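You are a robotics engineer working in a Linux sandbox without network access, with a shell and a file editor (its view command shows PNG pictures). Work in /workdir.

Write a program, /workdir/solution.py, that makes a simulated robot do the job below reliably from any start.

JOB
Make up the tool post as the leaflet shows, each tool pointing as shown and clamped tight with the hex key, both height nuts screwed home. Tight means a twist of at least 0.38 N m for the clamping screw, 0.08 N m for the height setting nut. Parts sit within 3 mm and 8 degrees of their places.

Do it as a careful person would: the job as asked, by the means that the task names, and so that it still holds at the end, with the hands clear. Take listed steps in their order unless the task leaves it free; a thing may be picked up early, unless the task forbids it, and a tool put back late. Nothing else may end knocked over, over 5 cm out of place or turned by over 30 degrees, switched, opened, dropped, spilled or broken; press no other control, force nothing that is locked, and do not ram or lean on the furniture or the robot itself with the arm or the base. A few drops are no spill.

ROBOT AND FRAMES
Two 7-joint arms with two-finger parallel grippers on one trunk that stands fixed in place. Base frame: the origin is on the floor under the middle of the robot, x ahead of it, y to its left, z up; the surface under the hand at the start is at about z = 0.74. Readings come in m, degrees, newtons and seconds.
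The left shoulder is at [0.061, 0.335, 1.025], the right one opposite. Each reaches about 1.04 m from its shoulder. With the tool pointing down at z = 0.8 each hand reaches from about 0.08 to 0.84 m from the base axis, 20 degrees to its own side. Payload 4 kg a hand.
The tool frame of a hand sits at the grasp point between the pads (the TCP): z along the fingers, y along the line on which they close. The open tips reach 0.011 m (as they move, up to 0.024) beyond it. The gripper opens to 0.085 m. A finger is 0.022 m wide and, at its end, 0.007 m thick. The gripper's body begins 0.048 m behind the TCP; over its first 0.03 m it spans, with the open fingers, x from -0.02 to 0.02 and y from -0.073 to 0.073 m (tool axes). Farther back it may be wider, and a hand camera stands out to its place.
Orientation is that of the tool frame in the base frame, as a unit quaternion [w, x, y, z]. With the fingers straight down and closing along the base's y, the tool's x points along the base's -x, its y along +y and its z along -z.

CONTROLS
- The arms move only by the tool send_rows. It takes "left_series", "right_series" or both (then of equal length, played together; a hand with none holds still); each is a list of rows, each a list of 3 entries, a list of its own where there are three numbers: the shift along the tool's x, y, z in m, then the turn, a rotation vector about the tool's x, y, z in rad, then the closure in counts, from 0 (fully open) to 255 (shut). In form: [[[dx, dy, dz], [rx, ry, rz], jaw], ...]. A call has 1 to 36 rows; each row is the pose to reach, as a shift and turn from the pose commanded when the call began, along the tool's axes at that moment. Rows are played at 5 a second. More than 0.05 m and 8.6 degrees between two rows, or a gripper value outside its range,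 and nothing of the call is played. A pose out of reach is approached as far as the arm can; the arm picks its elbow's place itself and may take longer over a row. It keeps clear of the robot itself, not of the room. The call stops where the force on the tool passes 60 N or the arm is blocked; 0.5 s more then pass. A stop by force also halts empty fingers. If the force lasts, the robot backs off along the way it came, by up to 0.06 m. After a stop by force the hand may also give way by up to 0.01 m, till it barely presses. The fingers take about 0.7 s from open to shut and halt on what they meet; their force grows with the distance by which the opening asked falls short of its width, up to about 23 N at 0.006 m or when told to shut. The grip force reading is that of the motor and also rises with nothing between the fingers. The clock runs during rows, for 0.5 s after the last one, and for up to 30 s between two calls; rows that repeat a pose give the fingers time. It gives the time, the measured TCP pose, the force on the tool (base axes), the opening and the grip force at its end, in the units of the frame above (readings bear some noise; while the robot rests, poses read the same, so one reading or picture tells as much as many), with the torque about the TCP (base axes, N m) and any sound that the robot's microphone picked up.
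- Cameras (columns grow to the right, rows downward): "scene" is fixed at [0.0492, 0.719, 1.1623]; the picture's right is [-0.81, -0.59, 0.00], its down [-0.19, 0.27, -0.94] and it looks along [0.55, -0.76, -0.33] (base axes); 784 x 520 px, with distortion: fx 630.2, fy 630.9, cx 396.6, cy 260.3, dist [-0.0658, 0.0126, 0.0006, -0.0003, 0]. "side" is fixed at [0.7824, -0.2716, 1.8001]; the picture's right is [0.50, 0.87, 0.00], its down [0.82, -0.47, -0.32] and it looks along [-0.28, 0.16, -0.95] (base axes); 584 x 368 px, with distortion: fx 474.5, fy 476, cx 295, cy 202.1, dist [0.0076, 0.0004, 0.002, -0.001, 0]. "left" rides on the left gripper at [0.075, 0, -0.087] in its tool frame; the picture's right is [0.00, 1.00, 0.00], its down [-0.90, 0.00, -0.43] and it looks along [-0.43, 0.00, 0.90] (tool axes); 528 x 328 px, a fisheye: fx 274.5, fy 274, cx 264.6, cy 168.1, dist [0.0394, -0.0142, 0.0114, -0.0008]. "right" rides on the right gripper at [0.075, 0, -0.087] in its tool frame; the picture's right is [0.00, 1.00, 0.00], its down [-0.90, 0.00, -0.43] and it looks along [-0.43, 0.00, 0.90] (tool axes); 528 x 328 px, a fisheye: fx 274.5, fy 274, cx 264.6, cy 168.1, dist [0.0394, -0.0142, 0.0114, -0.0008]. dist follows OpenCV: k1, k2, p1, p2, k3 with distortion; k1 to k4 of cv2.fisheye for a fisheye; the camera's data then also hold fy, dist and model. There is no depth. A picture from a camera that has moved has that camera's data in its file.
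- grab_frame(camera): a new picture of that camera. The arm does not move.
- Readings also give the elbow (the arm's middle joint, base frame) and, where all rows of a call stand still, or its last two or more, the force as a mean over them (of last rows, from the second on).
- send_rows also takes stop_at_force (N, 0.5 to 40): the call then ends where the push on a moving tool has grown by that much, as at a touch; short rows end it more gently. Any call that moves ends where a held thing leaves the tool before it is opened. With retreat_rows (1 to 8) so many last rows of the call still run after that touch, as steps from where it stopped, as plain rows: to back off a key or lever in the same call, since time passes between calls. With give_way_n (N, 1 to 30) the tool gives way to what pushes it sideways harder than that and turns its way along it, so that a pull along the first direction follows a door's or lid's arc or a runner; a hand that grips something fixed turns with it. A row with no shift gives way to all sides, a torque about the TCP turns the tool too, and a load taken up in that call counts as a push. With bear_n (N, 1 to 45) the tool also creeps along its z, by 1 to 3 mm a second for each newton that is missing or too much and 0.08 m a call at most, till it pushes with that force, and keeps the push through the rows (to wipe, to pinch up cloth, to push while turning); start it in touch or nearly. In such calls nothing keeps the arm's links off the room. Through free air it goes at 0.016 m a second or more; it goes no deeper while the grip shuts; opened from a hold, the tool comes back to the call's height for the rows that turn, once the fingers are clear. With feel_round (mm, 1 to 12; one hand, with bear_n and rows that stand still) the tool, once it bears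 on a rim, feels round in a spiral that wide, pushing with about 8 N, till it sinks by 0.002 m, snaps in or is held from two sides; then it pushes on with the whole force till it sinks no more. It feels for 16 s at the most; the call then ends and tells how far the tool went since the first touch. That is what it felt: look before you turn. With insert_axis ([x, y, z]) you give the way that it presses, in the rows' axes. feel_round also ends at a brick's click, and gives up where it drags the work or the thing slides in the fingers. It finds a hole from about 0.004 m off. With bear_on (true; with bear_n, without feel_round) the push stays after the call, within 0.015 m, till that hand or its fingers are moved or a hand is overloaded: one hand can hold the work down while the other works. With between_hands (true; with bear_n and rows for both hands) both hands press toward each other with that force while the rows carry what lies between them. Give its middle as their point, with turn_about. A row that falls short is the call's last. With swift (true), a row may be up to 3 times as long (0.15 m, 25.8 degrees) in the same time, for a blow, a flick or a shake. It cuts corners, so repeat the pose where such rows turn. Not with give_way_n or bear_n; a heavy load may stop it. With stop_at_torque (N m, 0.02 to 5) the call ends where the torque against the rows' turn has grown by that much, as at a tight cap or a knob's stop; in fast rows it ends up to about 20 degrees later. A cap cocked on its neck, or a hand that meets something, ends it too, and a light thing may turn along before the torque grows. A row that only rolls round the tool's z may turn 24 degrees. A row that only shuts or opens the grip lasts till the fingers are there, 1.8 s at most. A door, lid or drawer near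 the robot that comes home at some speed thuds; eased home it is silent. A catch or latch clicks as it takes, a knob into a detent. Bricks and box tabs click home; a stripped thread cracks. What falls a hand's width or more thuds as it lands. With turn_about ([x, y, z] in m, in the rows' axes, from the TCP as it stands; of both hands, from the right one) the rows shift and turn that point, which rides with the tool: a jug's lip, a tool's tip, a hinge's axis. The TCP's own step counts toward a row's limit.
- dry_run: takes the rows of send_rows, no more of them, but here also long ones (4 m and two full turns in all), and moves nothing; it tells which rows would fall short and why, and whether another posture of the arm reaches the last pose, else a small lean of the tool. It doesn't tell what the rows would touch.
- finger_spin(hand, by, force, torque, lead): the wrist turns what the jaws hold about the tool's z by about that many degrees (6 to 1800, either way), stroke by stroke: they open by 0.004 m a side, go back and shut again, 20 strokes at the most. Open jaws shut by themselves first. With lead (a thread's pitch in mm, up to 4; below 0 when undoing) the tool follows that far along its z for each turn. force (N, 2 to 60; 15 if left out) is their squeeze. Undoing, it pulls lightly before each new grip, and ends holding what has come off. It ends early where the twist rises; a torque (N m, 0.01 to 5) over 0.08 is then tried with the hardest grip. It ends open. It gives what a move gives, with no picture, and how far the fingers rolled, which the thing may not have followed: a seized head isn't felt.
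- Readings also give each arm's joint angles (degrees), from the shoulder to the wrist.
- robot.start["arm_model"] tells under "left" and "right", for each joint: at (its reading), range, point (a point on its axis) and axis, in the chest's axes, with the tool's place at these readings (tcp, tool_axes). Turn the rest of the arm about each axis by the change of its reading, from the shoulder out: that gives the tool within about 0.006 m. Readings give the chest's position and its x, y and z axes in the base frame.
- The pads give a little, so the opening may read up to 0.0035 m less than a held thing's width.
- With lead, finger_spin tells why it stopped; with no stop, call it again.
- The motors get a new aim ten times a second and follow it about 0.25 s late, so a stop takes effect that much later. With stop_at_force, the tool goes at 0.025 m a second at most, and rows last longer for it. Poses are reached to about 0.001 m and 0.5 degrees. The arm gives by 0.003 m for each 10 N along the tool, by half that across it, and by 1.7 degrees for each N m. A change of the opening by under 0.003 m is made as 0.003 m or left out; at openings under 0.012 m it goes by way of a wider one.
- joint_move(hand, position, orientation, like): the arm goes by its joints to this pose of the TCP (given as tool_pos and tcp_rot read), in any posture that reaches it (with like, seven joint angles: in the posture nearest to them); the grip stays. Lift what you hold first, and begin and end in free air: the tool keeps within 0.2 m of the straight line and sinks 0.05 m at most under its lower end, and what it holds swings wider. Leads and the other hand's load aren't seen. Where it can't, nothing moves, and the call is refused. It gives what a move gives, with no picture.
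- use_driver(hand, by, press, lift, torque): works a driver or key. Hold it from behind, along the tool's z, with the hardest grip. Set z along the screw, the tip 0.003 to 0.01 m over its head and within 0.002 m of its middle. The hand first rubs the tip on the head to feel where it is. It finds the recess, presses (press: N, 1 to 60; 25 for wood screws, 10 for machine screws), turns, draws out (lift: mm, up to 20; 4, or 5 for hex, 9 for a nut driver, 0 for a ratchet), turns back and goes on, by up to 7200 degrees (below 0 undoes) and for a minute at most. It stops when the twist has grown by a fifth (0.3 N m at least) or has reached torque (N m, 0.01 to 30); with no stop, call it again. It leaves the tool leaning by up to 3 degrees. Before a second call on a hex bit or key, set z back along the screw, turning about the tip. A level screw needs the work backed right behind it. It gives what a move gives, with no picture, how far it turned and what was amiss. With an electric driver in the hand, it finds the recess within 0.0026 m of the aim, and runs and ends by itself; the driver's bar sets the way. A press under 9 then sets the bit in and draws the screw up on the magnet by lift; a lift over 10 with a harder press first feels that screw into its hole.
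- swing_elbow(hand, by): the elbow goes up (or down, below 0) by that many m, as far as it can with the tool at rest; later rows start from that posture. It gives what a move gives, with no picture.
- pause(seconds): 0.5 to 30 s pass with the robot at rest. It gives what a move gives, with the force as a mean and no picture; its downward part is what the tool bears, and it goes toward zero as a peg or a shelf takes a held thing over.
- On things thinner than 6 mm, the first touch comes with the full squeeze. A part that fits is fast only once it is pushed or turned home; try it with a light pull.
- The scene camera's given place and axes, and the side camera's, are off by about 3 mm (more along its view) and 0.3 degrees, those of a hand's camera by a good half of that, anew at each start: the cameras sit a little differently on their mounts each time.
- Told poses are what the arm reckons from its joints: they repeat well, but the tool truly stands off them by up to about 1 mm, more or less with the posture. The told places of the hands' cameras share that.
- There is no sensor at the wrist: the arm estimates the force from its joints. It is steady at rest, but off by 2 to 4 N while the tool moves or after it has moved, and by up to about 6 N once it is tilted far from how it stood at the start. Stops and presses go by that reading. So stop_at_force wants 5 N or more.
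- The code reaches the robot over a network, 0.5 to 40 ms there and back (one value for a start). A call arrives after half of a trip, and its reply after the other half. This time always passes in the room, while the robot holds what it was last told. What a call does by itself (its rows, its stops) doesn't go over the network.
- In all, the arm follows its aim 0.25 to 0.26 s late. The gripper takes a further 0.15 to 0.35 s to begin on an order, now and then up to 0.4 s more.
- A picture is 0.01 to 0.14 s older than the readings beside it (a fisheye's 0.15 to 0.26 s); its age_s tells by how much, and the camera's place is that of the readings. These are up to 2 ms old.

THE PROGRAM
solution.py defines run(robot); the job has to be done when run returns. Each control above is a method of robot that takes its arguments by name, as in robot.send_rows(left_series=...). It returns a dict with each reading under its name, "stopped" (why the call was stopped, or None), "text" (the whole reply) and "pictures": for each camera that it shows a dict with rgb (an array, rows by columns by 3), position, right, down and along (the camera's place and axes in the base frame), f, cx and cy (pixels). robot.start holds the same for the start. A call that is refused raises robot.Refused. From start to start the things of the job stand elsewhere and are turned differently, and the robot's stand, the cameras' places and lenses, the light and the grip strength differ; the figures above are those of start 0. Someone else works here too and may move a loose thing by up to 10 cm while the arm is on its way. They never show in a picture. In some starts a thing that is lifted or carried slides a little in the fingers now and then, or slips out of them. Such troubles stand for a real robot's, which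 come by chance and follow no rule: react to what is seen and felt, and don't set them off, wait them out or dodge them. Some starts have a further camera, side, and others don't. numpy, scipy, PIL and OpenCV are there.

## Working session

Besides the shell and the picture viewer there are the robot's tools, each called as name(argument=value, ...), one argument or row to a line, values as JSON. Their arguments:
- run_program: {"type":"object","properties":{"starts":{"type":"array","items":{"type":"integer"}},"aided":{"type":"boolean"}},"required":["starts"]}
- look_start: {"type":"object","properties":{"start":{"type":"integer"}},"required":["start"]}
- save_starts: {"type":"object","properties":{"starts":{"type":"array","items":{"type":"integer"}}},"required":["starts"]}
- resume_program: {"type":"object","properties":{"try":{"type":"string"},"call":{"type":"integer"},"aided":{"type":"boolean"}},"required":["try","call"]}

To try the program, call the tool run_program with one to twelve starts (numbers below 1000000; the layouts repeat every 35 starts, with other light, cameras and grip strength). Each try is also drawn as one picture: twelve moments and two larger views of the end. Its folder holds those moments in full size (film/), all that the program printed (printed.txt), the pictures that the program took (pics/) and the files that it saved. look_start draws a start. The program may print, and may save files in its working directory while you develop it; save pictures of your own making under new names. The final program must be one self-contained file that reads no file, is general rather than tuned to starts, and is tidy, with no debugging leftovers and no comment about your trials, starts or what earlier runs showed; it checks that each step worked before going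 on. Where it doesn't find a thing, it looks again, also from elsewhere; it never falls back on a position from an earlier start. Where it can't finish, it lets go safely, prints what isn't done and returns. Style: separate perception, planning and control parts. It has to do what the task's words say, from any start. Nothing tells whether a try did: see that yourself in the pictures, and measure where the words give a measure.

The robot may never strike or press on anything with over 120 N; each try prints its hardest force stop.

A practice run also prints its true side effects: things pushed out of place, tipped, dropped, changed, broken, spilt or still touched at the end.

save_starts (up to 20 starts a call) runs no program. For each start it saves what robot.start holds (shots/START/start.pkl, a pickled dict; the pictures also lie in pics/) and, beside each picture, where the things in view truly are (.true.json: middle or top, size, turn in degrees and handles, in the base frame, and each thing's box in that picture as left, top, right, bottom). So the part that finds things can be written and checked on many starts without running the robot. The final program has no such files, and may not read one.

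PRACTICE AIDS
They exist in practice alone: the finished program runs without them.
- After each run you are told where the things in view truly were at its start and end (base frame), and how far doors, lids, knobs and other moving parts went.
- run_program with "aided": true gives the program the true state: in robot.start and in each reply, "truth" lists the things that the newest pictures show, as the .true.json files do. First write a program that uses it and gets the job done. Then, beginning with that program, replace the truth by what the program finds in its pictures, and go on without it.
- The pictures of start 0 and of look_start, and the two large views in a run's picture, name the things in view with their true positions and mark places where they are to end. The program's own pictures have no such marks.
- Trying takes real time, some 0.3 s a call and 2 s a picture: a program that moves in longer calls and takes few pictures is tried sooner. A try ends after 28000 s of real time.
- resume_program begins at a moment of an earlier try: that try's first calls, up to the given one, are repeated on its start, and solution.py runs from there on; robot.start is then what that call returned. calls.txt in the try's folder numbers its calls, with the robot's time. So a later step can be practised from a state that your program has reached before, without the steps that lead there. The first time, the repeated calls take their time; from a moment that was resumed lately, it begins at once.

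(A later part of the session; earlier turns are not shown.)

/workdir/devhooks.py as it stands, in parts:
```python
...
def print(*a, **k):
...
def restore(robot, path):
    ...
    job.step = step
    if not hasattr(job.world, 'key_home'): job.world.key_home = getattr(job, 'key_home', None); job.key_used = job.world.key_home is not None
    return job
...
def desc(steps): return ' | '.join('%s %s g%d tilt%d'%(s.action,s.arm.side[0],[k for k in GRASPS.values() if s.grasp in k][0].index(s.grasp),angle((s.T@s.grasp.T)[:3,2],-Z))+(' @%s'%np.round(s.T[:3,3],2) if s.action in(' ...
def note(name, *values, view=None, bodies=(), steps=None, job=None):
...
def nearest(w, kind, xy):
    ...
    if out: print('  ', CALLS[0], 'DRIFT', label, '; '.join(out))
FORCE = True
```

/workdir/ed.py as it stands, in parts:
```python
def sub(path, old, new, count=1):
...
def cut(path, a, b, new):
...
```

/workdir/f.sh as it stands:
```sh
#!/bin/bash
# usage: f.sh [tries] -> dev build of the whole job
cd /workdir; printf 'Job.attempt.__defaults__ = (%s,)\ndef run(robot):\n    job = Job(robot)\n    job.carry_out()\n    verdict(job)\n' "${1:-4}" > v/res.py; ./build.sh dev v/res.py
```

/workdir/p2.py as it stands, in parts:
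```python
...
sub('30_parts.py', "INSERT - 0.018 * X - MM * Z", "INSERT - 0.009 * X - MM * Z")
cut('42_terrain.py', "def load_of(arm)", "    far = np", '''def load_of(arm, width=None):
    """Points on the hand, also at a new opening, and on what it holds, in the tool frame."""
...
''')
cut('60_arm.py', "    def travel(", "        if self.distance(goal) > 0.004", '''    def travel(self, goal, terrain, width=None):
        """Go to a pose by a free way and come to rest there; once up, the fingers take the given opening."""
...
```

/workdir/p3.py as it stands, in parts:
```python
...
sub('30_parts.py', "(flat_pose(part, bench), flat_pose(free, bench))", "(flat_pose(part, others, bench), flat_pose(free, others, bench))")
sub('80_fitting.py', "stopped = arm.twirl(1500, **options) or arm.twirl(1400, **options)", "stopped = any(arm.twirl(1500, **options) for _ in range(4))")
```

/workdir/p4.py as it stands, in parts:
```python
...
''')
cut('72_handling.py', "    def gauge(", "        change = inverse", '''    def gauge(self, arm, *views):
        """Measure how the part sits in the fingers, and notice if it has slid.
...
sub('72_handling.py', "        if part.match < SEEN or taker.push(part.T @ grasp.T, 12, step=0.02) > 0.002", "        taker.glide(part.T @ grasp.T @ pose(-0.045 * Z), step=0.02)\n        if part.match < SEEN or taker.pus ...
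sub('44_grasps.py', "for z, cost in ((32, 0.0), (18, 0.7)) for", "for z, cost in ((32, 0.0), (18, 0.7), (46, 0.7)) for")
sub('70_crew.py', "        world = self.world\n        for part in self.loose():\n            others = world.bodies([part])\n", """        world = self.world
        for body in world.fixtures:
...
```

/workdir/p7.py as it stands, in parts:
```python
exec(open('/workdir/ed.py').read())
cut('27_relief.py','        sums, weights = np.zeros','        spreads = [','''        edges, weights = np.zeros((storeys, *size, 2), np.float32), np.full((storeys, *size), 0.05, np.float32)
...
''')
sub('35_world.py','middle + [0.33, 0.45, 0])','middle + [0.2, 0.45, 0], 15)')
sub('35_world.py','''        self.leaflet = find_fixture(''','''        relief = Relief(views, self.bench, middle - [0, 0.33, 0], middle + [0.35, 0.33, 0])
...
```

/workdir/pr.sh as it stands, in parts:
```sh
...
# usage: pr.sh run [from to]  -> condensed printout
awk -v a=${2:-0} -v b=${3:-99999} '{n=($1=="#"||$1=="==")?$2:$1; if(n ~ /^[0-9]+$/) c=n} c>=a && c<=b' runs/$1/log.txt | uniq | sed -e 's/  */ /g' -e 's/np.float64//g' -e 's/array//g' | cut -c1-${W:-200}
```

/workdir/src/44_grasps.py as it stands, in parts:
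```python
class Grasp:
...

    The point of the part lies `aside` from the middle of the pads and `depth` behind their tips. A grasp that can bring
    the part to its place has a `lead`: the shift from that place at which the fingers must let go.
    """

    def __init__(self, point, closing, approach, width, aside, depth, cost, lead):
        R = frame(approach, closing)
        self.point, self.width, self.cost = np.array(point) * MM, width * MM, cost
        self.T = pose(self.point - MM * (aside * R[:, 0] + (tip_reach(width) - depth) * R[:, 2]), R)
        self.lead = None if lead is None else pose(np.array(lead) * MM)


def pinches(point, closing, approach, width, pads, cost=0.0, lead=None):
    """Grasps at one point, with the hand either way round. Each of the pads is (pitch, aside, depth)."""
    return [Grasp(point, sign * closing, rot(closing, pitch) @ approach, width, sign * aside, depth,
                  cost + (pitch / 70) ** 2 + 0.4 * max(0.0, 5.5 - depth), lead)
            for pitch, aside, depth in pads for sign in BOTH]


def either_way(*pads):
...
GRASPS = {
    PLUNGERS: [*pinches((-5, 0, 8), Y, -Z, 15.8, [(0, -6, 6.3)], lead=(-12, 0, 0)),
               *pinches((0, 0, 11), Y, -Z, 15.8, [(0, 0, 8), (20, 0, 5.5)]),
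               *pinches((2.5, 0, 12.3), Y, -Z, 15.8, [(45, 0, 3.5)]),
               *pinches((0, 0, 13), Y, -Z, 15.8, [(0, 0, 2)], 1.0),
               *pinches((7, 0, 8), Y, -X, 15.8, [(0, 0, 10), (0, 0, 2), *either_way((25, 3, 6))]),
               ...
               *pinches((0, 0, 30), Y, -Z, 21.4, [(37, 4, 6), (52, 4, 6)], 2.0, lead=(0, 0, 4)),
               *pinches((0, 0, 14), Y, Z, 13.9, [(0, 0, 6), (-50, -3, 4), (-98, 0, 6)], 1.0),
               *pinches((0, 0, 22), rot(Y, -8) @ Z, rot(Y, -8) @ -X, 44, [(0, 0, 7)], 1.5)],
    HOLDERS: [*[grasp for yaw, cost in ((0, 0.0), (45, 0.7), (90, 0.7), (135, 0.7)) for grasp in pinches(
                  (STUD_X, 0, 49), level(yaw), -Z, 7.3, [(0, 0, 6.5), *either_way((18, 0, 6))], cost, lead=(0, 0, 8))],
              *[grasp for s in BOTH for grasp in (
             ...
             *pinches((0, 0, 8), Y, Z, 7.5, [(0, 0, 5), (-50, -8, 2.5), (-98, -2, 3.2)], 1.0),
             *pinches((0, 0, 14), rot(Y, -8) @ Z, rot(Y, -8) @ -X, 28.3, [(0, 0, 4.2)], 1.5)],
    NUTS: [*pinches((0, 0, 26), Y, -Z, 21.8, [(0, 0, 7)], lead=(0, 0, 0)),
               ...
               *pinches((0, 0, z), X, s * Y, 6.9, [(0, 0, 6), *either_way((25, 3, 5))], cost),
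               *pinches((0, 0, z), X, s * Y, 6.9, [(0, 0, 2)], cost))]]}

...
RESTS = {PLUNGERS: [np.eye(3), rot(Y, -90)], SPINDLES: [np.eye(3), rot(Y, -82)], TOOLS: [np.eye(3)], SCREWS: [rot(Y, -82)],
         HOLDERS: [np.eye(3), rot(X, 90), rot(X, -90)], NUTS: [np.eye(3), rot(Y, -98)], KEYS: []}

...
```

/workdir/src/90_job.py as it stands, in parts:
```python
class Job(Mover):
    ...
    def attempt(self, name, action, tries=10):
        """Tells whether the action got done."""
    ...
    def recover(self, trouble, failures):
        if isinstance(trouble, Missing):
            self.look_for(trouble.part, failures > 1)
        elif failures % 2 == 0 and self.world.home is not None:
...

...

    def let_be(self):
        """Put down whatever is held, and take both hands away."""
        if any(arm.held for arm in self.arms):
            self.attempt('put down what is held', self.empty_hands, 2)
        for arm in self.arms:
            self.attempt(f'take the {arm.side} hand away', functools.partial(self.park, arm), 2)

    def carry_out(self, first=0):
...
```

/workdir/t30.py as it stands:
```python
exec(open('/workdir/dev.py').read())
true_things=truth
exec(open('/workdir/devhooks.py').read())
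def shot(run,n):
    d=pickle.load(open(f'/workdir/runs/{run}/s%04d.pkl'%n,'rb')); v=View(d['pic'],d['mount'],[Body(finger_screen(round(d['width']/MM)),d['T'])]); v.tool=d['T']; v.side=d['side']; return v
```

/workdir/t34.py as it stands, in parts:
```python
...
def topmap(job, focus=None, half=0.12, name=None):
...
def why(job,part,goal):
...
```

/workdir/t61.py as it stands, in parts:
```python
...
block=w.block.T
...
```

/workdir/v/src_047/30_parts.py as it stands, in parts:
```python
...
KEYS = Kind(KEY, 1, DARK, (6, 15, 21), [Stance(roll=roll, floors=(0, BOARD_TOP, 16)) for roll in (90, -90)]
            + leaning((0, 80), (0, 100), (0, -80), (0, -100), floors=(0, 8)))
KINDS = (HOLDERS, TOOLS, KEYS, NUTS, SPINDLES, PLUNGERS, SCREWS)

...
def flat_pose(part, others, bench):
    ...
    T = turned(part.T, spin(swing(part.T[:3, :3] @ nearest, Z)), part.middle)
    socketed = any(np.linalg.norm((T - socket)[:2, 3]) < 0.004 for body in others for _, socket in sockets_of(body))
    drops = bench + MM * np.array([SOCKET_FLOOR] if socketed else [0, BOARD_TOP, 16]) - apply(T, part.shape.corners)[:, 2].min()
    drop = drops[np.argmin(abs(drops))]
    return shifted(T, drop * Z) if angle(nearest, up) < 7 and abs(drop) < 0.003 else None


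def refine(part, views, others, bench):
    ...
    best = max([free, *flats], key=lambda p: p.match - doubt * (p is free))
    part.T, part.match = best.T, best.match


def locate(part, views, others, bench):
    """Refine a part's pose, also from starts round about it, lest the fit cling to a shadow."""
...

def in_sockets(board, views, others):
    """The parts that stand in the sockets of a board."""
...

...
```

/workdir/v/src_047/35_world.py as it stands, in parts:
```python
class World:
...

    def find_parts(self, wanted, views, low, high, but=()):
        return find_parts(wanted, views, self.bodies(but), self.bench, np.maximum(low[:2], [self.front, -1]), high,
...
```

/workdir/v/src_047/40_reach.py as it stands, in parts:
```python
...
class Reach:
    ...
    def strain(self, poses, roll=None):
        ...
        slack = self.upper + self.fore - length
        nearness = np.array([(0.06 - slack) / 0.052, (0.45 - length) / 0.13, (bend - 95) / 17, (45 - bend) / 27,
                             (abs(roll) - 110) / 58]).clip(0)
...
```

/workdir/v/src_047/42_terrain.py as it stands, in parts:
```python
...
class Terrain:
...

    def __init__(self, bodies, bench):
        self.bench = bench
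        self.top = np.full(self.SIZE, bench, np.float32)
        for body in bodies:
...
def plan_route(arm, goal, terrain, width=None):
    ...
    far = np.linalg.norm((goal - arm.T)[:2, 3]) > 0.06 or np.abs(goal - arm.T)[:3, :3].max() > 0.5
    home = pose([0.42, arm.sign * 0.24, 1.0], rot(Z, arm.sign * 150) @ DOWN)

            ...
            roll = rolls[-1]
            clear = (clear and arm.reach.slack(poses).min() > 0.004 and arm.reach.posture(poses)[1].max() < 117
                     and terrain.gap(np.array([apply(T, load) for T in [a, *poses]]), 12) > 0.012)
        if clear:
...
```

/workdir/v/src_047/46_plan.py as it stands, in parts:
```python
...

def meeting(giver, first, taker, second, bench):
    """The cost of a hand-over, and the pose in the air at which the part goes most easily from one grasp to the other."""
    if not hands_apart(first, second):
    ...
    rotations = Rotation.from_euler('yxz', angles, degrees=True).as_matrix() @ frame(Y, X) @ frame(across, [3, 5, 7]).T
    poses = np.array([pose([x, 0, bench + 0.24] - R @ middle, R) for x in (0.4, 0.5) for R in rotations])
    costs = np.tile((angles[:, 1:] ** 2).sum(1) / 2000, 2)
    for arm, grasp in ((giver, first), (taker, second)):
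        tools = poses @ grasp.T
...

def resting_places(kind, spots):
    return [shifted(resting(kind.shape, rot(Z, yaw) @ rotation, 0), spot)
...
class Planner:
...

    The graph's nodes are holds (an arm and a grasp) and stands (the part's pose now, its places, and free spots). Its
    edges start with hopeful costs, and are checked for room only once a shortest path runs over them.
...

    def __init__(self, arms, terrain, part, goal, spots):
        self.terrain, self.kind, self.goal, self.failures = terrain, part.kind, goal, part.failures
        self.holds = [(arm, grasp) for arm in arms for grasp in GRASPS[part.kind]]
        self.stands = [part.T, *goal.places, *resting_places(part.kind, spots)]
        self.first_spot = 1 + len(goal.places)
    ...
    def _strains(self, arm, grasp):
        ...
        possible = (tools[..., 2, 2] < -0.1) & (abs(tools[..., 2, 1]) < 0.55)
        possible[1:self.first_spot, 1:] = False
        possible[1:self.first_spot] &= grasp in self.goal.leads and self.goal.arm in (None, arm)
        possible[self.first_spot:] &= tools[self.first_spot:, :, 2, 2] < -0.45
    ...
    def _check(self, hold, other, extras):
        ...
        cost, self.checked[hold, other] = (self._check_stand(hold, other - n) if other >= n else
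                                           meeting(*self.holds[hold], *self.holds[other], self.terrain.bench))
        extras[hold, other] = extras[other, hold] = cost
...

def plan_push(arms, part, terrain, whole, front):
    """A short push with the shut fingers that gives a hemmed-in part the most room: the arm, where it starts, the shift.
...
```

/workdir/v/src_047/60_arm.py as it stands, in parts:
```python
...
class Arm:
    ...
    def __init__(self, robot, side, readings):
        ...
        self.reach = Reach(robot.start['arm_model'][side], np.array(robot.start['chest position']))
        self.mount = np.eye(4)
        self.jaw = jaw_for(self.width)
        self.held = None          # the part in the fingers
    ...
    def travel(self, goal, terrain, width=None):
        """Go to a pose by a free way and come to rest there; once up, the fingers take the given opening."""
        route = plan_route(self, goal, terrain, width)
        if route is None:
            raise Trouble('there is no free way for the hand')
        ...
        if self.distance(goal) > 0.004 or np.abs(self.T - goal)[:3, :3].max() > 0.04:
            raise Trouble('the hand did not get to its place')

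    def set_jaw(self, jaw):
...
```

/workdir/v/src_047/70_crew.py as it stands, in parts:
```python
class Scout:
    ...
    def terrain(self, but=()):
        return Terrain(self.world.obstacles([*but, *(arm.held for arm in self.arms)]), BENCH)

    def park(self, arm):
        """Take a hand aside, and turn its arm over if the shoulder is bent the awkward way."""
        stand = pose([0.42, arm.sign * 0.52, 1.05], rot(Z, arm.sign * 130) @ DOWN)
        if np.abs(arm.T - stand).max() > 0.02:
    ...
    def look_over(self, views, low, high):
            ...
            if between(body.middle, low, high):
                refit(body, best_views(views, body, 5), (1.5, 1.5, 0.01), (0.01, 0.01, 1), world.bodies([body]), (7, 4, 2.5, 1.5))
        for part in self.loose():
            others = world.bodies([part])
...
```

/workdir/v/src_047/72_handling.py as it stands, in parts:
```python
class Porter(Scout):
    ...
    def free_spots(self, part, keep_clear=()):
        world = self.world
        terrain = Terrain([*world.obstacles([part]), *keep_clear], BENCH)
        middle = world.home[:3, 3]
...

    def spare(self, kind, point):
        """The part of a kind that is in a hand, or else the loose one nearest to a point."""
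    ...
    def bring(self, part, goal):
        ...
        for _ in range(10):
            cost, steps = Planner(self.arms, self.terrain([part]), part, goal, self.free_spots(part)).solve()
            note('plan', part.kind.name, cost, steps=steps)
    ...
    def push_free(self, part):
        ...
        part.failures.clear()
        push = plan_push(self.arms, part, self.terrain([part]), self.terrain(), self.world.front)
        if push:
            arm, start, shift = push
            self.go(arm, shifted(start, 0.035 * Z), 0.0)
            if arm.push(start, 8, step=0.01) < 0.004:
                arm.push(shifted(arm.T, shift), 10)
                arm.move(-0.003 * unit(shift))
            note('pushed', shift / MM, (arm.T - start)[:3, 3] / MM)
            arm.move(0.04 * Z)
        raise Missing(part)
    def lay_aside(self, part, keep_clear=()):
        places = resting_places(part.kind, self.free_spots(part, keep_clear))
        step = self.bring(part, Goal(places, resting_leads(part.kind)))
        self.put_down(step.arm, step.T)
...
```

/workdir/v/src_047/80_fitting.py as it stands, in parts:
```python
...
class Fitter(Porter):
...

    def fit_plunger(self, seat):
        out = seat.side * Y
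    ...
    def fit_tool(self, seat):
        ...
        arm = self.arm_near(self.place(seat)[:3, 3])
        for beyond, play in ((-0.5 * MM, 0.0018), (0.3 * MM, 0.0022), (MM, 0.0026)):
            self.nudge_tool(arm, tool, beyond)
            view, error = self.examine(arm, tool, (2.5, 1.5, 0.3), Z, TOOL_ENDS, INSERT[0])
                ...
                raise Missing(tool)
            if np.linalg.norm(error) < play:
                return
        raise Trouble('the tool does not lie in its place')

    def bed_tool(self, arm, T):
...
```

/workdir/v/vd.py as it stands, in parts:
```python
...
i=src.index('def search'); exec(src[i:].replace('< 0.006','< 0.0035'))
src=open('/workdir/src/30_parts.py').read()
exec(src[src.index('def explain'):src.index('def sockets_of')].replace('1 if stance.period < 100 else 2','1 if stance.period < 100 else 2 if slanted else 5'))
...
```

```bash
cd /workdir && cat ed.py && python3 - <<'EOF'
exec(open('/workdir/ed.py').read())
# grasps
sub('44_grasps.py','''    the part to its place has a `lead`: the shift from that place at which the fingers must let go.
    """

    def __init__(self, point, closing, approach, width, aside, depth, cost, lead):
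        R = frame(approach, closing)
        self.point, self.width, self.cost = np.array(point) * MM, width * MM, cost
''','''    the part to its place has a `lead`: the shift from that place at which the fingers must let go. In a `hanging` grasp
    the part swings unless it is upright.
    """

    def __init__(self, point, closing, approach, width, aside, depth, cost, lead, hanging=False):
        R = frame(approach, closing)
        self.point, self.width, self.cost, self.hanging = np.array(point) * MM, width * MM, cost, hanging
''')
sub('44_grasps.py','def pinches(point, closing, approach, width, pads, cost=0.0, lead=None):','def pinches(point, closing, approach, width, pads, cost=0.0, lead=None, hanging=False):')
sub('44_grasps.py','0.4 * max(0.0, 5.5 - depth), lead)','0.4 * max(0.0, 5.5 - depth), lead, hanging)')
sub('44_grasps.py','*either_way((18, 0, 6))], cost, lead=(0, 0, 8))],','*either_way((18, 0, 6))], cost, (0, 0, 8), True)],')
sub('44_grasps.py','[(0, 0, 6), (-50, -3, 4), (-98, 0, 6)], 1.0),','[(0, 0, 6), (-60, -4, 3.8), (-98, 0, 6)], 1.0),')
sub('44_grasps.py','44, [(0, 0, 7)], 1.5)],','44, [(0, 0, 7), (0, 5, 7), (0, -5, 7)], 1.5)],')
sub('44_grasps.py','''28.3, [(0, 0, 4.2)], 1.5)],''','''28.3, [(0, 0, 4.2)], 1.5),
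             *pinches((0, 0, 14), rot(Y, -8) @ Z, rot(Y, -8) @ -X, 28.3, either_way((0, 9, 4)), 2.5)],''')
sub('44_grasps.py','''               *pinches((0, 0, z), X, s * Y, 6.9, [(0, 0, 2)], cost))]]}''','''               *pinches((0, 0, z), X, s * Y, 6.9, [(0, 0, 2)], cost),
               *[g for roll in (-30, 30) for g in pinches((0, 0, z), level(roll), s * level(90 + roll), 6, [(0, 0, 4)], cost)])]]}''')
sub('46_plan.py','''        possible[1:self.first_spot, 1:] = False
''','''        possible &= self.twins[..., 2, 2] > (0.85 if grasp.hanging else -2)
        possible[1:self.first_spot, 1:] = False
''')
# hand-over above the bench
sub('46_plan.py','def meeting(giver, first, taker, second, bench):\n    """The cost of a hand-over, and the pose in the air at which','def meeting(giver, first, taker, second, terrain):\n    """The cost of a hand-over, and the pose above the bench at which')
sub('46_plan.py','''    poses = np.array([pose([x, 0, bench + 0.24] - R @ middle, R) for x in (0.4, 0.5) for R in rotations])
    costs = np.tile((angles[:, 1:] ** 2).sum(1) / 2000, 2)
''','''    poses = np.array([pose([terrain.front + 0.11, 0, terrain.bench + 0.22] - R @ middle, R) for R in rotations])
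    costs = (angles[:, 1:] ** 2).sum(1) / 2000
''')
sub('46_plan.py','*self.holds[other], self.terrain.bench))','*self.holds[other], self.terrain))')
sub('42_terrain.py','''    def __init__(self, bodies, bench):
        self.bench = bench
''','''    def __init__(self, bodies, bench, front):
        self.bench, self.front = bench, front
''')
sub('42_terrain.py','home = pose([0.42, arm.sign * 0.24, 1.0]','home = pose([terrain.front + 0.05 if arm.held else 0.42, arm.sign * 0.24, 1.0]')
sub('42_terrain.py','''            clear = (clear and arm.reach.slack(poses).min() > 0.004 and arm.reach.posture(poses)[1].max() < 117
''','''            bends = arm.reach.posture(poses)[1]
            clear = (clear and arm.reach.slack(poses).min() > 0.004 and bends.max() < 117 and bends.min() > min(24, bends[0] - 2)
''')
sub('40_reach.py','(45 - bend) / 27,','(52 - bend) / 22,')
sub('70_crew.py','''        return Terrain(self.world.obstacles([*but, *(arm.held for arm in self.arms)]), BENCH)''','''        return Terrain(self.world.obstacles([*but, *(arm.held for arm in self.arms)]), BENCH, self.world.front)''')
sub('72_handling.py','''        terrain = Terrain([*world.obstacles([part]), *keep_clear], BENCH)''','''        terrain = Terrain([*world.obstacles([part]), *keep_clear], BENCH, world.front)''')
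# pushing and dragging
s=open('src/46_plan.py').read(); s=s[:s.index('def plan_push')]+'''def push_ways(part, terrain, skin, floor):
    """The ways in which a part can be slid, well behind the bench's front edge: each shift, and the room that it gains."""
    core = np.maximum(skin - 0.0015 * unit(skin - part.middle), floor * Z - X - Y)
    room = cv2.distanceTransform((terrain.top < floor + 0.003).astype(np.uint8), cv2.DIST_L2, 5).clip(0, 30)
    brink = min(terrain.front + 0.03, skin[:, 0].min())
    for way in map(level, range(0, 360, 15)):
        ends = list(itertools.takewhile(
            lambda d: terrain.gap(core + d * way, 0) > -0.002 and (skin + d * way)[:, 0].min() > brink,
            np.arange(0.004, 0.05, 0.004)))[2:]
        rooms = [terrain.read(room, skin + d * way) for d in ends]
        gains = [r.min() + r.mean() + 50 * d for r, d in zip(rooms, ends)]
        if ends:
            yield (ends[np.argmax(gains)] + 0.004) * way, max(gains)


def plan_push(arms, part, terrain, whole):
    """A short push with the shut fingers that gives a hemmed-in part the most room; None if there is none.

    The terrain is given without the part and with it. Gives the arm, where it starts, the shift, and whether the fingers
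    have to drag the part by its top, for want of room beside it.
    """
    skin = apply(part.T, part.shape.skin)
    floor = max(skin[:, 2].min(), np.percentile(terrain.read(terrain.top, skin), 25))
    crown = skin[skin[:, 2] > skin[:, 2].max() - MM].mean(0)
    tips = hand_points(0)[0]
    tips = tips[tips[:, 2] > (tip_reach(0) - 8) * MM]
    best = (np.inf, None)
    for shift, gain in push_ways(part, terrain, skin, floor):
        way, across = unit(shift), unit(np.cross(Z, shift))
        back = (skin[abs((skin - part.middle) @ across) < 0.008] @ way).min()
        for yaw, lean in itertools.product(range(0, 360, 90), [0 * X, *(0.45 * level(a) for a in range(0, 360, 45))]):
            R = spin(lean) @ rot(Z, heading(way) + yaw) @ DOWN
            points = tips @ R.T
            beside = pose((back - 0.004 - (points @ way).max()) * way + (floor + 0.002 - points[:, 2].min()) * Z
                          + (part.middle - points.mean(0)) @ across * across, R)
            upon = pose(crown + 0.002 * Z - points[points[:, 2] < points[:, 2].min() + MM].mean(0), R)
            for arm, (start, drag) in itertools.product(arms, ((beside, False), (upon, True))):
                path = [shifted(start, t * shift) for t in np.linspace(0, 1, 5)]
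                cost = (arm.reach.strain([shifted(start, 0.035 * Z), *path]).max() + np.linalg.norm(lean) + 4 * drag
                        - gain / 4)
                if cost < best[0]:
                    cost += (terrain if drag else whole).crowding(start, 0.0) + max(terrain.crowding(T, 0.0) for T in path)
                    best = min(best, (cost, (arm, start, shift, drag)), key=lambda item: item[0])
    return best[1]
'''
open('src/46_plan.py','w').write(s)
sub('72_handling.py','''        push = plan_push(self.arms, part, self.terrain([part]), self.terrain(), self.world.front)
        if push:
            arm, start, shift = push
            self.go(arm, shifted(start, 0.035 * Z), 0.0)
            if arm.push(start, 8, step=0.01) < 0.004:
                arm.push(shifted(arm.T, shift), 10)
                arm.move(-0.003 * unit(shift))
            note('pushed', shift / MM, (arm.T - start)[:3, 3] / MM)
''','''        push = plan_push(self.arms, part, self.terrain([part]), self.terrain())
        if push and not socketed(part.T, self.world.fixtures):
            arm, start, shift, drag = push
            self.go(arm, shifted(start, 0.035 * Z), 0.0)
            arrived = arm.push(start, 8, step=0.01) < 0.004
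            if arrived and drag:
                arm.play([shifted(arm.T, t * shift) for t in np.linspace(-0.4, 1, 20).clip(0)], bear_n=4)
            elif arrived:
                arm.push(shifted(arm.T, shift), 10)
                arm.move(-0.003 * unit(shift))
            note('pushed', drag, shift / MM, (arm.T - start)[:3, 3] / MM)
''')
sub('30_parts.py','''    socketed = any(np.linalg.norm((T - socket)[:2, 3]) < 0.004 for body in others for _, socket in sockets_of(body))
    drops = bench + MM * np.array([SOCKET_FLOOR] if socketed else [0, BOARD_TOP, 16]) - apply(T, part.shape.corners)[:, 2].min()
''','''    floors = [SOCKET_FLOOR] if socketed(T, others) else [0, BOARD_TOP, 16]
    drops = bench + MM * np.array(floors) - apply(T, part.shape.corners)[:, 2].min()
''')
sub('30_parts.py','''def in_sockets(board''','''def socketed(T, bodies):
    """Whether a part at this pose stands in a socket of one of the bodies."""
    return any(np.linalg.norm((T - socket)[:2, 3]) < 0.004 for body in bodies for _, socket in sockets_of(body))


def in_sockets(board''')
sub('30_parts.py','''    part.T, part.match = best.T, best.match


def gauge_grip''','''    if best is not part:
        part.T = best.T
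        refine(part, views, others, bench)


def gauge_grip''')
sub('30_parts.py','''+ leaning((0, 80), (0, 100), (0, -80), (0, -100), floors=(0, 8)))''','''+ leaning((0, 80), (0, 100), (0, -80), (0, -100), floors=(0, 8))
            + leaning((25, 82), (25, -82), (-25, 90), (-25, -90), floors=(0,)))''')
# moved fixtures
sub('35_world.py','''    def find_parts(self, wanted''','''    def follow_fixture(self, body, views):
        """Take a fixture's place afresh from the views, also if it has been moved."""
        others, middle, yaw = self.bodies([body]), body.T[:3, 3], round(heading(body.T[:3, 0]))
        refit(body, best_views(views, body, 5), (1.5, 1.5, 0.01), (0.01, 0.01, 1), others, (7, 4, 2.5, 1.5))
        if body.match < 0.55:
            cells = middle + grid_points((-0.1, 0.1), (-0.1, 0.1), 0.003, 0).reshape(-1, 3)
            found = find_fixture(Relief(views, self.bench, middle - 0.25, middle + 0.25, 15), views, body.shape, cells,
                                 range(yaw - 25, yaw + 26), others)
            note('fixture', body.match, found and (found.match, (found.T - body.T)[:3, 3] / MM))
            if found and found.match > body.match + 0.1:
                body.T = found.T

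    def find_parts(self, wanted''')
sub('70_crew.py','''                refit(body, best_views(views, body, 5), (1.5, 1.5, 0.01), (0.01, 0.01, 1), world.bodies([body]), (7, 4, 2.5, 1.5))
''','''                world.follow_fixture(body, views)
''')
# untangling
sub('60_arm.py','''        self.mount = np.eye(4)
        self.jaw''','''        self.stand = pose([0.42, self.sign * 0.52, 1.05], rot(Z, self.sign * 130) @ DOWN)    # out of the other's way
        self.mount = np.eye(4)
        self.jaw''')
sub('60_arm.py','''        route = plan_route(self, goal, terrain, width)
''','''        if self.reading('joint angles')[5] < 0:
            self.untangle()
        route = plan_route(self, goal, terrain, width)
''')
sub('60_arm.py','''            raise Trouble('the hand did not get to its place')
''','''            self.untangle()
            raise Trouble('the hand did not get to its place')

    def untangle(self):
        """Raise the hand while the wrist rolls back from its end; then go aside by the joints, in the usual posture."""
        for _ in range(5):
            if self.T[2, 3] < BENCH + 0.24:
                self.play([shifted(self.T, k * np.array([-0.004, 0, 0.015])) @ pose(rotation=rot(Z, -7 * k * np.sign(self.roll)))
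                           for k in range(1, 5)])
        x, y, z, w = Rotation.from_matrix(self.stand[:3, :3]).as_quat().tolist()
        self.call('joint_move', hand=self.side, position=self.stand[:3, 3].tolist(), orientation=[w, x, y, z],
                  like=[-20, 20, 0, 90, 0, 70, 0])
''')
cut('70_crew.py','''        stand = pose([0.42''','''    def go(''','''        if np.abs(arm.T - arm.stand).max() > 0.02:
            arm.travel(arm.stand, self.terrain())
        joints = arm.reading('joint angles')
        if joints[1] < -3 or abs(joints[0]) > 120:
            arm.untangle()

''')
# tool nudge
sub('80_fitting.py','''        for beyond, play in ((-0.5 * MM, 0.0018), (0.3 * MM, 0.0022), (MM, 0.0026)):
''','''        beyond = -0.5 * MM
        for play in (0.0022, 0.0025, 0.0028):
''')
sub('80_fitting.py','''            if np.linalg.norm(error) < play:
                return
''','''            if np.linalg.norm(error) < play:
                return
            beyond += np.clip(-error[0] - 1.5 * MM, 0, 2 * MM)
''')
sub('80_fitting.py','''    def fit_plunger(''','''    def presume_seated(self, part):
        """A part that has left the fingers at its seat may have dropped into it."""
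        seat = next((seat for seat in SEATS if seat.kind is part.kind and not self.fitted(seat)), None)
        if seat and not part.seat and np.linalg.norm((part.T - self.place(seat))[:2, 3]) < 0.015:
            part.seat, part.T = seat, self.place(seat)

    def fit_plunger(''')
sub('90_job.py','''            self.look_for(trouble.part, failures > 1)''','''            self.presume_seated(trouble.part)
            self.look_for(trouble.part, failures > 1)''')
sub('90_job.py','''    def let_be(self):
        """Put down whatever is held, and take both hands away."""
        if any(arm.held for arm in self.arms):
            self.attempt('put down what is held', self.empty_hands, 2)
''','''    def let_be(self):
        """Put down whatever is held, see that the block is in its place, and take both hands away."""
        if any(arm.held for arm in self.arms):
            self.attempt('put down what is held', self.empty_hands, 2)
        if self.world.home is not None and not any(arm.held for arm in self.arms):
            self.attempt('leave the block in its place', self.push_back, 1)
''')
s=open('devhooks.py').read().replace('FORCE = True','FORCE = False').replace("    if not hasattr(job.world, 'key_home')","    for a in job.arms: a.stand = pose([0.42, a.sign * 0.52, 1.05], rot(Z, a.sign * 130) @ DOWN)\n    if not hasattr(job.world, 'key_home')")
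open('devhooks.py','w').write(s)
EOF
sed -n 18,32p src/70_crew.py; ./f.sh 6; python3 t61.py | grep -v True; cat > t62.py <<'EOF'
exec(open('/workdir/t34.py').read())
job=restore(None,'047_start20/c0594'); w=job.world
part=nearest(w,SCREWS,np.array([0.585,0.211]))
seat=SCREW_SEATS[1]; block=w.block.T
goal=Goal([shifted(block@T,0.0085*Z) for T in seat.poses], fitting_leads(SCREWS), 0.017*Z)
c,s=Planner(job.arms, job.terrain([part]), part, goal, job.free_spots(part)).solve(); print(c,desc(s))
t=time.time(); print(plan_push(job.arms, part, job.terrain([part]), job.terrain()), time.time()-t)
job=restore(None,'047_start18/c0833'); w=job.world
part=nearest(w,KEYS,np.array([0.585,0.211])); seat=SCREW_SEATS[2]
for arm in job.arms:
  t=time.time(); c,s=Planner(job.arms, job.terrain([part]), part, Goal(job.key_poses(seat, 0.005), fitting_leads(KEYS), 0.015 * Z, arm), job.free_spots(part)).solve(); print(c,desc(s),time.time()-t)
print(plan_push(job.arms, part, job.terrain([part]), job.terrain()))
EOF
python3 t62.py
```

```text
def sub(path, old, new, count=1):
    path='/workdir/src/'+path; s=open(path).read(); assert old in s, (path, old); open(path,'w').write(s.replace(old,new,count))
def cut(path, a, b, new):
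    path='/workdir/src/'+path; s=open(path).read(); i=s.index(a); j=s.index(b,i+1) if b else len(s); open(path,'w').write(s[:i]+new+s[j:])
        return Terrain(self.world.obstacles([*but, *(arm.held for arm in self.arms)]), BENCH, self.world.front)

    def park(self, arm):
        """Take a hand aside, and turn its arm over if the shoulder is bent the awkward way."""
        if np.abs(arm.T - arm.stand).max() > 0.02:
            arm.travel(arm.stand, self.terrain())
        joints = arm.reading('joint angles')
        if joints[1] < -3 or abs(joints[0]) > 120:
            arm.untangle()

    def go(self, arm, goal, width=None):
        """Bring one hand to a pose, with the other out of its way."""
        self.park(self.other(arm))
        arm.travel(goal, self.terrain(), width)

3022 solution.py
[0.67 0.03 0.74] [array([0.66, 0.28, 0.76]), array([ 0.66, -0.21,  0.76]), array([0.51, 0.04, 0.75])]
holder [0. 0. 0.] False ['0.0/2', '0.3/2', '0.3/2', '0.6/2']
holder [ 0. 90.  0.] False ['inf/0', '15.0/6', '16.1/6', '15.2/6']
holder [  0. -90.   0.] False ['15.1/6', 'inf/0', '15.8/6', '15.2/6']
holder [90.  0.  0.] False ['7.6/4', '7.6/4', '8.2/4', '14.8/6']
holder [-90.   0.   0.] False ['8.0/4', '14.8/6', '8.1/4', '7.6/4']
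tool [0. 0. 0.] False ['1.9/2', '1.1/2', '1.6/2', '3.3/2']
tool [90.  0.  0.] False ['8.2/3', '8.2/3', '8.4/3', '8.1/3']
tool [180.   0.   0.] False ['8.8/3', '8.0/3', '13.4/5', '7.6/3']
tool [-90.   0.   0.] False ['13.7/5', '8.0/3', '8.8/3', '8.0/3']
nut [0. 0. 0.] False ['5.1/4', '0.7/2', '5.1/4', '0.9/2']
nut [  0. 180.   0.] False ['12.0/6', '12.4/6', '12.1/6', '12.3/6']
nut [ 0. 98.  0.] False ['5.8/4', '6.7/4', '5.4/4', '11.6/6']
spindle [0. 0. 0.] False ['0.1/2', '0.1/2', '0.1/2', '0.1/2']
spindle [ 0. 82.  0.] False ['1.6/2', '1.9/2', '1.3/2', '1.9/2']
spindle [  0. 180.   0.] False ['9.0/4', '8.9/4', '9.4/4', '9.0/4']
plunger [0. 0. 0.] False ['8.2/4', '3.9/2', '8.1/4', '3.9/2']
plunger [ 0. 90.  0.] False ['9.3/4', '9.5/4', '9.3/4', '9.3/4']
screw [0. 0. 0.] False ['0.2/2', '0.2/2', '0.9/2', '0.2/2']
screw [  0. 180.   0.] False ['9.4/4', '9.4/4', '9.4/4', '9.4/4']
screw [ 0. 82.  0.] False ['1.4/2', '2.3/2', '4.6/2', '0.9/2']
11.689356622490294 pick l g23 tilt0 | put l g23 tilt0 @[0.66 0.27 0.74] | pick l g4 tilt45 | place l g4 tilt37
(<__main__.Arm object at 0x7f6060e44050>, array([[ 0.87, -0.5 ,  0.  ,  0.6 ],
       [-0.5 , -0.87,  0.  ,  0.21],
       [ 0.  ,  0.  , -1.  ,  0.78],
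       [ 0.  ,  0.  ,  0.  ,  1.  ]]), array([0.03, 0.05, 0.  ]), True) 0.9048600196838379
inf  0.5077135562896729
inf  0.3993661403656006
(<__main__.Arm object at 0x7f6060d9fbb0>, array([[ 0.  ,  1.  ,  0.  ,  0.44],
       [ 1.  , -0.  ,  0.  ,  0.14],
       [ 0.  ,  0.  , -1.  ,  0.77],
       [ 0.  ,  0.  ,  0.  ,  1.  ]]), array([0.02, 0.  , 0.  ]), False)
```

```bash
cd /workdir && python3 - <<'EOF'
exec(open('/workdir/ed.py').read())
sub('44_grasps.py','''HOLDERS: [np.eye(3), rot(X, 90), rot(X, -90)], NUTS: [np.eye(3), rot(Y, -98)], KEYS: []}''','''NUTS: [np.eye(3), rot(Y, -98)], KEYS: [],
         HOLDERS: [np.eye(3), rot(X, 90), rot(X, -90), rot(Y, 90), rot(Y, -90)]}''')
EOF
./f.sh 6; cat > t62.py <<'EOF'
exec(open('/workdir/t34.py').read())
job=restore(None,'047_start18/c0833'); w=job.world
part=nearest(w,KEYS,np.array([0.585,0.211])); seat=SCREW_SEATS[2]
print(part.T.round(3), w.front)
why(job,part,Goal(job.key_poses(seat, 0.005), fitting_leads(KEYS), 0.015 * Z, job.arms[1]))
cv2.imwrite('v/b.png',topmap(job,part.middle,0.1))
EOF
python3 t62.py | awk '$1!="right"'
```

```text
3023 solution.py
[[-0.53  0.13 -0.84  0.55]
 [ 0.72 -0.46 -0.53  0.17]
 [-0.45 -0.88  0.15  0.74]
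 [ 0.    0.    0.    1.  ]] 0.44675140735435465
inf 
left 4 [ 0.  0. 32.] 0.9 inf [-7.3 -2.3 -8.9 -2.3]
left 9 [ 0.  0. 32.] 0.26 2.7629021975088297 [ 2.1 27.3  1.9 25.7]
left 10 [ 0.  0. 32.] 0.1 2.5996930253132122 [ 2.1 26.7  1.9 26. ]
left 14 [ 0.  0. 18.] 1.88 inf [-5.6 12.  -7.1 13.5]
left 16 [ 0.  0. 18.] 0.9 inf [ -9.4  -4.1 -11.   -5.6]
left 20 [ 0.  0. 18.] 1.86 inf [-2.  15.5 -3.6 17. ]
left 21 [ 0.  0. 18.] 0.27 inf [ 0.  30.6 -0.2 28. ]
left 22 [ 0.  0. 18.] 0.1 inf [ 0.  30.3 -0.2 28.8]
left 28 [ 0.  0. 46.] 0.9 inf [-5.2 -5.  -6.8 -5. ]
left 33 [ 0.  0. 46.] 0.25 inf [-1.7 26.8 -2.5 26. ]
left 34 [ 0.  0. 46.] 0.1 inf [-1.7 26.5 -2.5 25.5]
```

View /workdir/v/b.png

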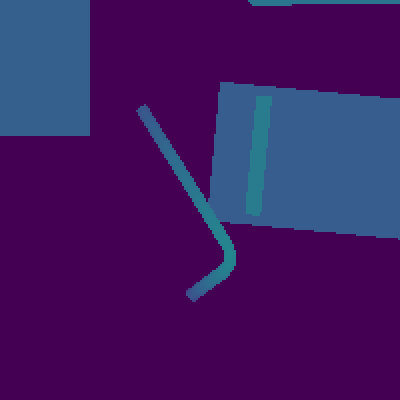

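```bash
cd /workdir && cat > t62.py <<'EOF'
exec(open('/workdir/t34.py').read())
job=restore(None,'047_start18/c0833'); w=job.world
G=GRASPS[KEYS]; t=job.terrain()
for i,g in enumerate(G[1:],1):
    print(i,(g.point*1e3).round(),g.T[:3,2].round(2),g.T[:3,0].round(1),hands_apart(g,G[0]),hands_apart(G[0],g),[round(meeting(a,g,b,G[0],t)[0],2) for a,b in (job.arms,job.arms[::-1])],[round(meeting(a,G[0],b,g,t)[0],2) for a,b in (job.arms,job.arms[::-1])])
print(G[0].T.round(3))
EOF
python3 t62.py | sed 's/np.float64//g' | head -42;  python3 t62.py | tail -4
```

```text
1 [ 0.  0. 32.] [0. 1. 0.] [0. 0. 1.] True True [(1.31), (0.0)] [(0.0), (1.31)]
2 [ 0.  0. 32.] [0. 1. 0.] [ 0.  0. -1.] True True [(0.29), (0.25)] [(0.25), (0.29)]
3 [ 0.  0. 32.] [0.   0.91 0.42] [ 0.  -0.4  0.9] True True [(0.97), (0.0)] [(0.0), (0.97)]
4 [ 0.  0. 32.] [0.   0.91 0.42] [ 0.   0.4 -0.9] True True [(0.2), (0.46)] [(0.46), (0.2)]
5 [ 0.  0. 32.] [ 0.    0.91 -0.42] [-0.   0.4  0.9] False False [inf, inf] [inf, inf]
6 [ 0.  0. 32.] [ 0.    0.91 -0.42] [ 0.  -0.4 -0.9] False False [inf, inf] [inf, inf]
7 [ 0.  0. 32.] [0. 1. 0.] [0. 0. 1.] True True [(1.29), (0.0)] [(0.0), (1.29)]
8 [ 0.  0. 32.] [0. 1. 0.] [ 0.  0. -1.] True True [(0.28), (0.26)] [(0.26), (0.28)]
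9 [ 0.  0. 32.] [0.5  0.87 0.  ] [-0.  0.  1.] False True [inf, inf] [(0.0), (3.55)]
10 [ 0.  0. 32.] [0.5  0.87 0.  ] [ 0.  0. -1.] False False [inf, inf] [inf, inf]
11 [ 0.  0. 32.] [-0.5   0.87  0.  ] [ 0. -0.  1.] True True [(0.11), (0.0)] [(0.0), (0.11)]
12 [ 0.  0. 32.] [-0.5   0.87  0.  ] [ 0.  0. -1.] True True [(0.08), (0.11)] [(0.11), (0.08)]
13 [ 0.  0. 18.] [0. 1. 0.] [0. 0. 1.] True True [(1.38), (0.0)] [(0.0), (1.38)]
14 [ 0.  0. 18.] [0. 1. 0.] [ 0.  0. -1.] True True [(0.28), (0.27)] [(0.27), (0.28)]
15 [ 0.  0. 18.] [0.   0.91 0.42] [ 0.  -0.4  0.9] True True [(1.02), (0.0)] [(0.0), (1.02)]
16 [ 0.  0. 18.] [0.   0.91 0.42] [ 0.   0.4 -0.9] True True [(0.2), (0.49)] [(0.49), (0.2)]
17 [ 0.  0. 18.] [ 0.    0.91 -0.42] [-0.   0.4  0.9] False False [inf, inf] [inf, inf]
18 [ 0.  0. 18.] [ 0.    0.91 -0.42] [ 0.  -0.4 -0.9] False False [inf, inf] [inf, inf]
19 [ 0.  0. 18.] [0. 1. 0.] [0. 0. 1.] True True [(1.36), (0.0)] [(0.0), (1.36)]
20 [ 0.  0. 18.] [0. 1. 0.] [ 0.  0. -1.] True True [(0.28), (0.27)] [(0.27), (0.28)]
21 [ 0.  0. 18.] [0.5  0.87 0.  ] [-0.  0.  1.] True True [(3.5), (0.0)] [(0.0), (3.5)]
22 [ 0.  0. 18.] [0.5  0.87 0.  ] [ 0.  0. -1.] True False [(2.1), (2.1)] [inf, inf]
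23 [ 0.  0. 18.] [-0.5   0.87  0.  ] [ 0. -0.  1.] True True [(0.17), (0.0)] [(0.0), (0.17)]
24 [ 0.  0. 18.] [-0.5   0.87  0.  ] [ 0.  0. -1.] True True [(0.13), (0.1)] [(0.1), (0.13)]
25 [ 0.  0. 46.] [0. 1. 0.] [0. 0. 1.] True True [(1.26), (0.0)] [(0.0), (1.26)]
26 [ 0.  0. 46.] [0. 1. 0.] [ 0.  0. -1.] True True [(0.3), (0.25)] [(0.25), (0.3)]
27 [ 0.  0. 46.] [0.   0.91 0.42] [ 0.  -0.4  0.9] True True [(0.92), (0.0)] [(0.0), (0.92)]
28 [ 0.  0. 46.] [0.   0.91 0.42] [ 0.   0.4 -0.9] True True [(0.2), (0.42)] [(0.42), (0.2)]
29 [ 0.  0. 46.] [ 0.    0.91 -0.42] [-0.   0.4  0.9] False False [inf, inf] [inf, inf]
30 [ 0.  0. 46.] [ 0.    0.91 -0.42] [ 0.  -0.4 -0.9] False False [inf, inf] [inf, inf]
31 [ 0.  0. 46.] [0. 1. 0.] [0. 0. 1.] True True [(1.24), (0.0)] [(0.0), (1.24)]
32 [ 0.  0. 46.] [0. 1. 0.] [ 0.  0. -1.] True True [(0.3), (0.25)] [(0.25), (0.3)]
33 [ 0.  0. 46.] [0.5  0.87 0.  ] [-0.  0.  1.] False False [inf, inf] [inf, inf]
34 [ 0.  0. 46.] [0.5  0.87 0.  ] [ 0.  0. -1.] False False [inf, inf] [inf, inf]
35 [ 0.  0. 46.] [-0.5   0.87  0.  ] [ 0. -0.  1.] True True [(0.06), (0.0)] [(0.0), (0.06)]
36 [ 0.  0. 46.] [-0.5   0.87  0.  ] [ 0.  0. -1.] True True [(0.05), (0.13)] [(0.13), (0.05)]
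37 [ 0.  0. 32.] [ 0. -1.  0.] [ 0.  0. -1.] True True [(0.36), (0.28)] [(0.28), (0.36)]
38 [ 0.  0. 32.] [ 0. -1.  0.] [-0.  0.  1.] True True [(0.0), (1.65)] [(1.65), (0.0)]
39 [ 0.  0. 32.] [ 0.   -0.91 -0.42] [ 0.   0.4 -0.9] False False [inf, inf] [inf, inf]
40 [ 0.  0. 32.] [ 0.   -0.91 -0.42] [ 0.  -0.4  0.9] False False [inf, inf] [inf, inf]
41 [ 0.  0. 32.] [ 0.   -0.91  0.42] [ 0.  -0.4 -0.9] True True [(0.29), (0.09)] [(0.09), (0.29)]
42 [ 0.  0. 32.] [ 0.   -0.91  0.42] [-0.   0.4  0.9] True True [(0.0), (1.28)] [(1.28), (0.0)]
[[ 0.    0.    1.   -0.01]
 [ 0.   -1.    0.    0.  ]
 [ 1.    0.    0.    0.09]
 [ 0.    0.    0.    1.  ]]
```

```bash
cd /workdir && python3 - <<'EOF'
exec(open('/workdir/ed.py').read())
sub('44_grasps.py','''NUTS: [np.eye(3), rot(Y, -98)], KEYS: [],
         HOLDERS: [np.eye(3), rot(X, 90), rot(X, -90), rot(Y, 90), rot(Y, -90)]}''','''HOLDERS: [np.eye(3), rot(X, 90), rot(X, -90), rot(Y, 90), rot(Y, -90)], NUTS: [np.eye(3), rot(Y, -98)]}''')
sub('44_grasps.py','6, [(0, 0, 4)], cost)','6, [(0, 0, 3.3)], cost)')
sub('46_plan.py','def __init__(self, arms, terrain, part, goal, spots):','def __init__(self, arms, terrain, part, goal, rests):')
sub('46_plan.py','*goal.places, *resting_places(part.kind, spots)]','*goal.places, *rests]')
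sub('46_plan.py','its places, and free spots). Its','its places, and its rests). Its')
cut('46_plan.py','def resting_places','Step = ','')
sub('72_handling.py','''    def spare(self''','''    def rests_for(self, part, keep_clear=()):
        """Where a part may be put down for a while: the key on its rest, either way up, the others on free spots."""
        if part.kind is KEYS:
            return [self.world.key_home @ turned(np.eye(4), rot(Z, turn), 0.016 * X) for turn in (0, 180)]
        return [shifted(resting(part.shape, rot(Z, yaw) @ rotation, 0), spot)
                for spot in self.free_spots(part, keep_clear) for rotation in RESTS[part.kind] for yaw in range(0, 360, 30)]

    def spare(self''')
sub('72_handling.py','part, goal, self.free_spots(part)).solve()','part, goal, self.rests_for(part)).solve()')
sub('72_handling.py','''        places = resting_places(part.kind, self.free_spots(part, keep_clear))
        step = self.bring(part, Goal(places, resting_leads(part.kind)))''','''        step = self.bring(part, Goal(self.rests_for(part, keep_clear), resting_leads(part.kind)))''')
EOF
sed -i 's/job.free_spots(part))/job.rests_for(part))/' t34.py t61.py; ./f.sh 6; cat > t62.py <<'EOF'
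exec(open('/workdir/t34.py').read())
job=restore(None,'047_start18/c0833'); w=job.world
part=nearest(w,KEYS,np.array([0.585,0.211])); seat=SCREW_SEATS[2]
def go():
  for goal in [Goal(job.key_poses(seat, 0.005), fitting_leads(KEYS), 0.015 * Z, arm) for arm in job.arms]+[Goal([w.key_home], resting_leads(KEYS))]:
    t=time.time(); c,s=Planner(job.arms, job.terrain([part]), part, goal, job.rests_for(part)).solve(); print('  ',round(c,1),desc(s),round(time.time()-t,1))
go()
rng=np.random.default_rng(1)
for st in KEYS.stances:
    spots=job.free_spots(part); spot=spots[rng.integers(min(6,len(spots)))]
    part.T=shifted(resting(KEY,rot(Z,rng.uniform(0,360))@st.rotation,0),spot); print(np.degrees(rotvec(st.rotation)).round(),spot); go()
EOF
python3 t62.py; time python3 t61.py | grep holder
```

```text
3023 solution.py
   inf  0.5
   12.3 pick l g10 tilt9 | pass r g0 tilt36 @[ 0.61 -0.    0.93] | place r g0 tilt0 0.2
   17.6 pick l g10 tilt9 | pass r g0 tilt36 @[ 0.61 -0.    0.93] | pass l g38 tilt46 @[ 0.49 -0.    0.96] | place l g38 tilt0 0.2
[90.  0.  0.] [ 0.52 -0.07  0.74]
   inf  0.3
   8.2 pick l g44 tilt0 | pass r g0 tilt46 @[ 0.49 -0.    0.96] | place r g0 tilt0 0.3
   1.5 pick r g43 tilt0 | place r g43 tilt0 0.2
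[-90.   0.   0.] [ 0.61 -0.38  0.74]
   inf  0.1
   13.6 pick r g8 tilt0 | put r g8 tilt0 @[0.55 0.11 0.76] | pick l g2 tilt0 | pass r g0 tilt65 @[ 0.62 -0.    0.96] | place r g0 tilt0 0.2
   14.0 pick r g8 tilt0 | pass l g0 tilt26 @[0.5  0.01 0.94] | pass r g37 tilt26 @[0.62 0.   0.96] | place r g37 tilt0 0.2
[80.  0.  0.] [ 0.7  -0.38  0.74]
   inf  0.1
   12.5 pick r g38 tilt10 | put r g38 tilt0 @[0.52 0.11 0.76] | pick l g38 tilt0 | pass r g0 tilt46 @[ 0.49 -0.    0.96] | place r g0 tilt0 0.2
   0.5 pick r g38 tilt10 | place r g38 tilt0 0.2
[100.   0.   0.] [0.74 0.43 0.74]
   inf  0.1
   7.1 pick l g42 tilt15 | pass r g0 tilt45 @[0.5  0.01 0.98] | place r g0 tilt0 0.2
   0.6 pick l g38 tilt10 | place l g38 tilt0 0.2
[-80.   0.   0.] [ 0.52 -0.38  0.74]
   inf  0.1
   12.2 pick r g2 tilt10 | put r g2 tilt0 @[0.55 0.11 0.76] | pick l g2 tilt0 | pass r g0 tilt65 @[ 0.62 -0.    0.96] | place r g0 tilt0 0.2
   12.5 pick r g1 tilt10 | pass l g0 tilt45 @[0.49 0.   0.96] | pass r g37 tilt26 @[0.62 0.   0.96] | place r g37 tilt0 0.2
[-100.   -0.   -0.] [ 0.7  -0.38  0.74]
   inf  0.1
   12.2 pick r g2 tilt10 | put r g2 tilt0 @[0.55 0.11 0.76] | pick l g2 tilt0 | pass r g0 tilt65 @[ 0.62 -0.    0.96] | place r g0 tilt0 0.2
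   12.3 pick r g1 tilt10 | pass l g0 tilt45 @[0.49 0.   0.96] | pass r g37 tilt26 @[0.62 0.   0.96] | place r g37 tilt0 0.2
[ 81.  21. -18.] [0.65 0.44 0.74]
   inf  0.1
   9.7 pick l g47 tilt8 | pass r g0 tilt30 @[ 0.5  -0.03  0.95] | place r g0 tilt0 0.2
   3.1 pick l g67 tilt26 | place l g67 tilt0 0.1
[-81.  21.  18.] [0.65 0.44 0.74]
   inf  0.1
   9.8 pick l g10 tilt8 | pass r g0 tilt36 @[ 0.61 -0.    0.93] | place r g0 tilt0 0.2
   15.2 pick l g10 tilt8 | pass r g0 tilt36 @[ 0.61 -0.    0.93] | pass l g38 tilt46 @[ 0.49 -0.    0.96] | place l g38 tilt0 0.2
[ 88. -20.  20.] [ 0.7  -0.38  0.74]
   inf  0.1
   inf  0.2
   inf  0.1
[-88. -20. -20.] [ 0.52 -0.38  0.74]
   inf  0.1
   inf  0.2
   inf  0.2
holder [0. 0. 0.] False ['0.0/2', '0.3/2', '0.3/2', '0.6/2']
holder [ 0. 90.  0.] False ['22.0/8', '15.0/6', '16.1/6', '15.2/6']
holder [  0. -90.   0.] False ['15.1/6', '22.1/8', '15.8/6', '15.2/6']
holder [90.  0.  0.] False ['7.6/4', '7.6/4', '8.2/4', '14.8/6']
holder [ 0. 16.  0.] True ['1.5/2', '1.2/2', '1.0/2', '0.8/2']
holder [  0. -16.   0.] True ['0.8/2', '0.9/2', '5.8/4', '0.8/2']
holder [9. 0. 0.] True ['0.3/2', '0.2/2', '0.2/2', '0.9/2']
holder [-9.  0.  0.] True ['0.4/2', '0.4/2', '1.2/2', '0.1/2']
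holder [-90.   0.   0.] False ['8.0/4', '14.8/6', '8.1/4', '7.6/4']
real	1m0.142s
user	0m58.097s
sys	0m2.226s
```

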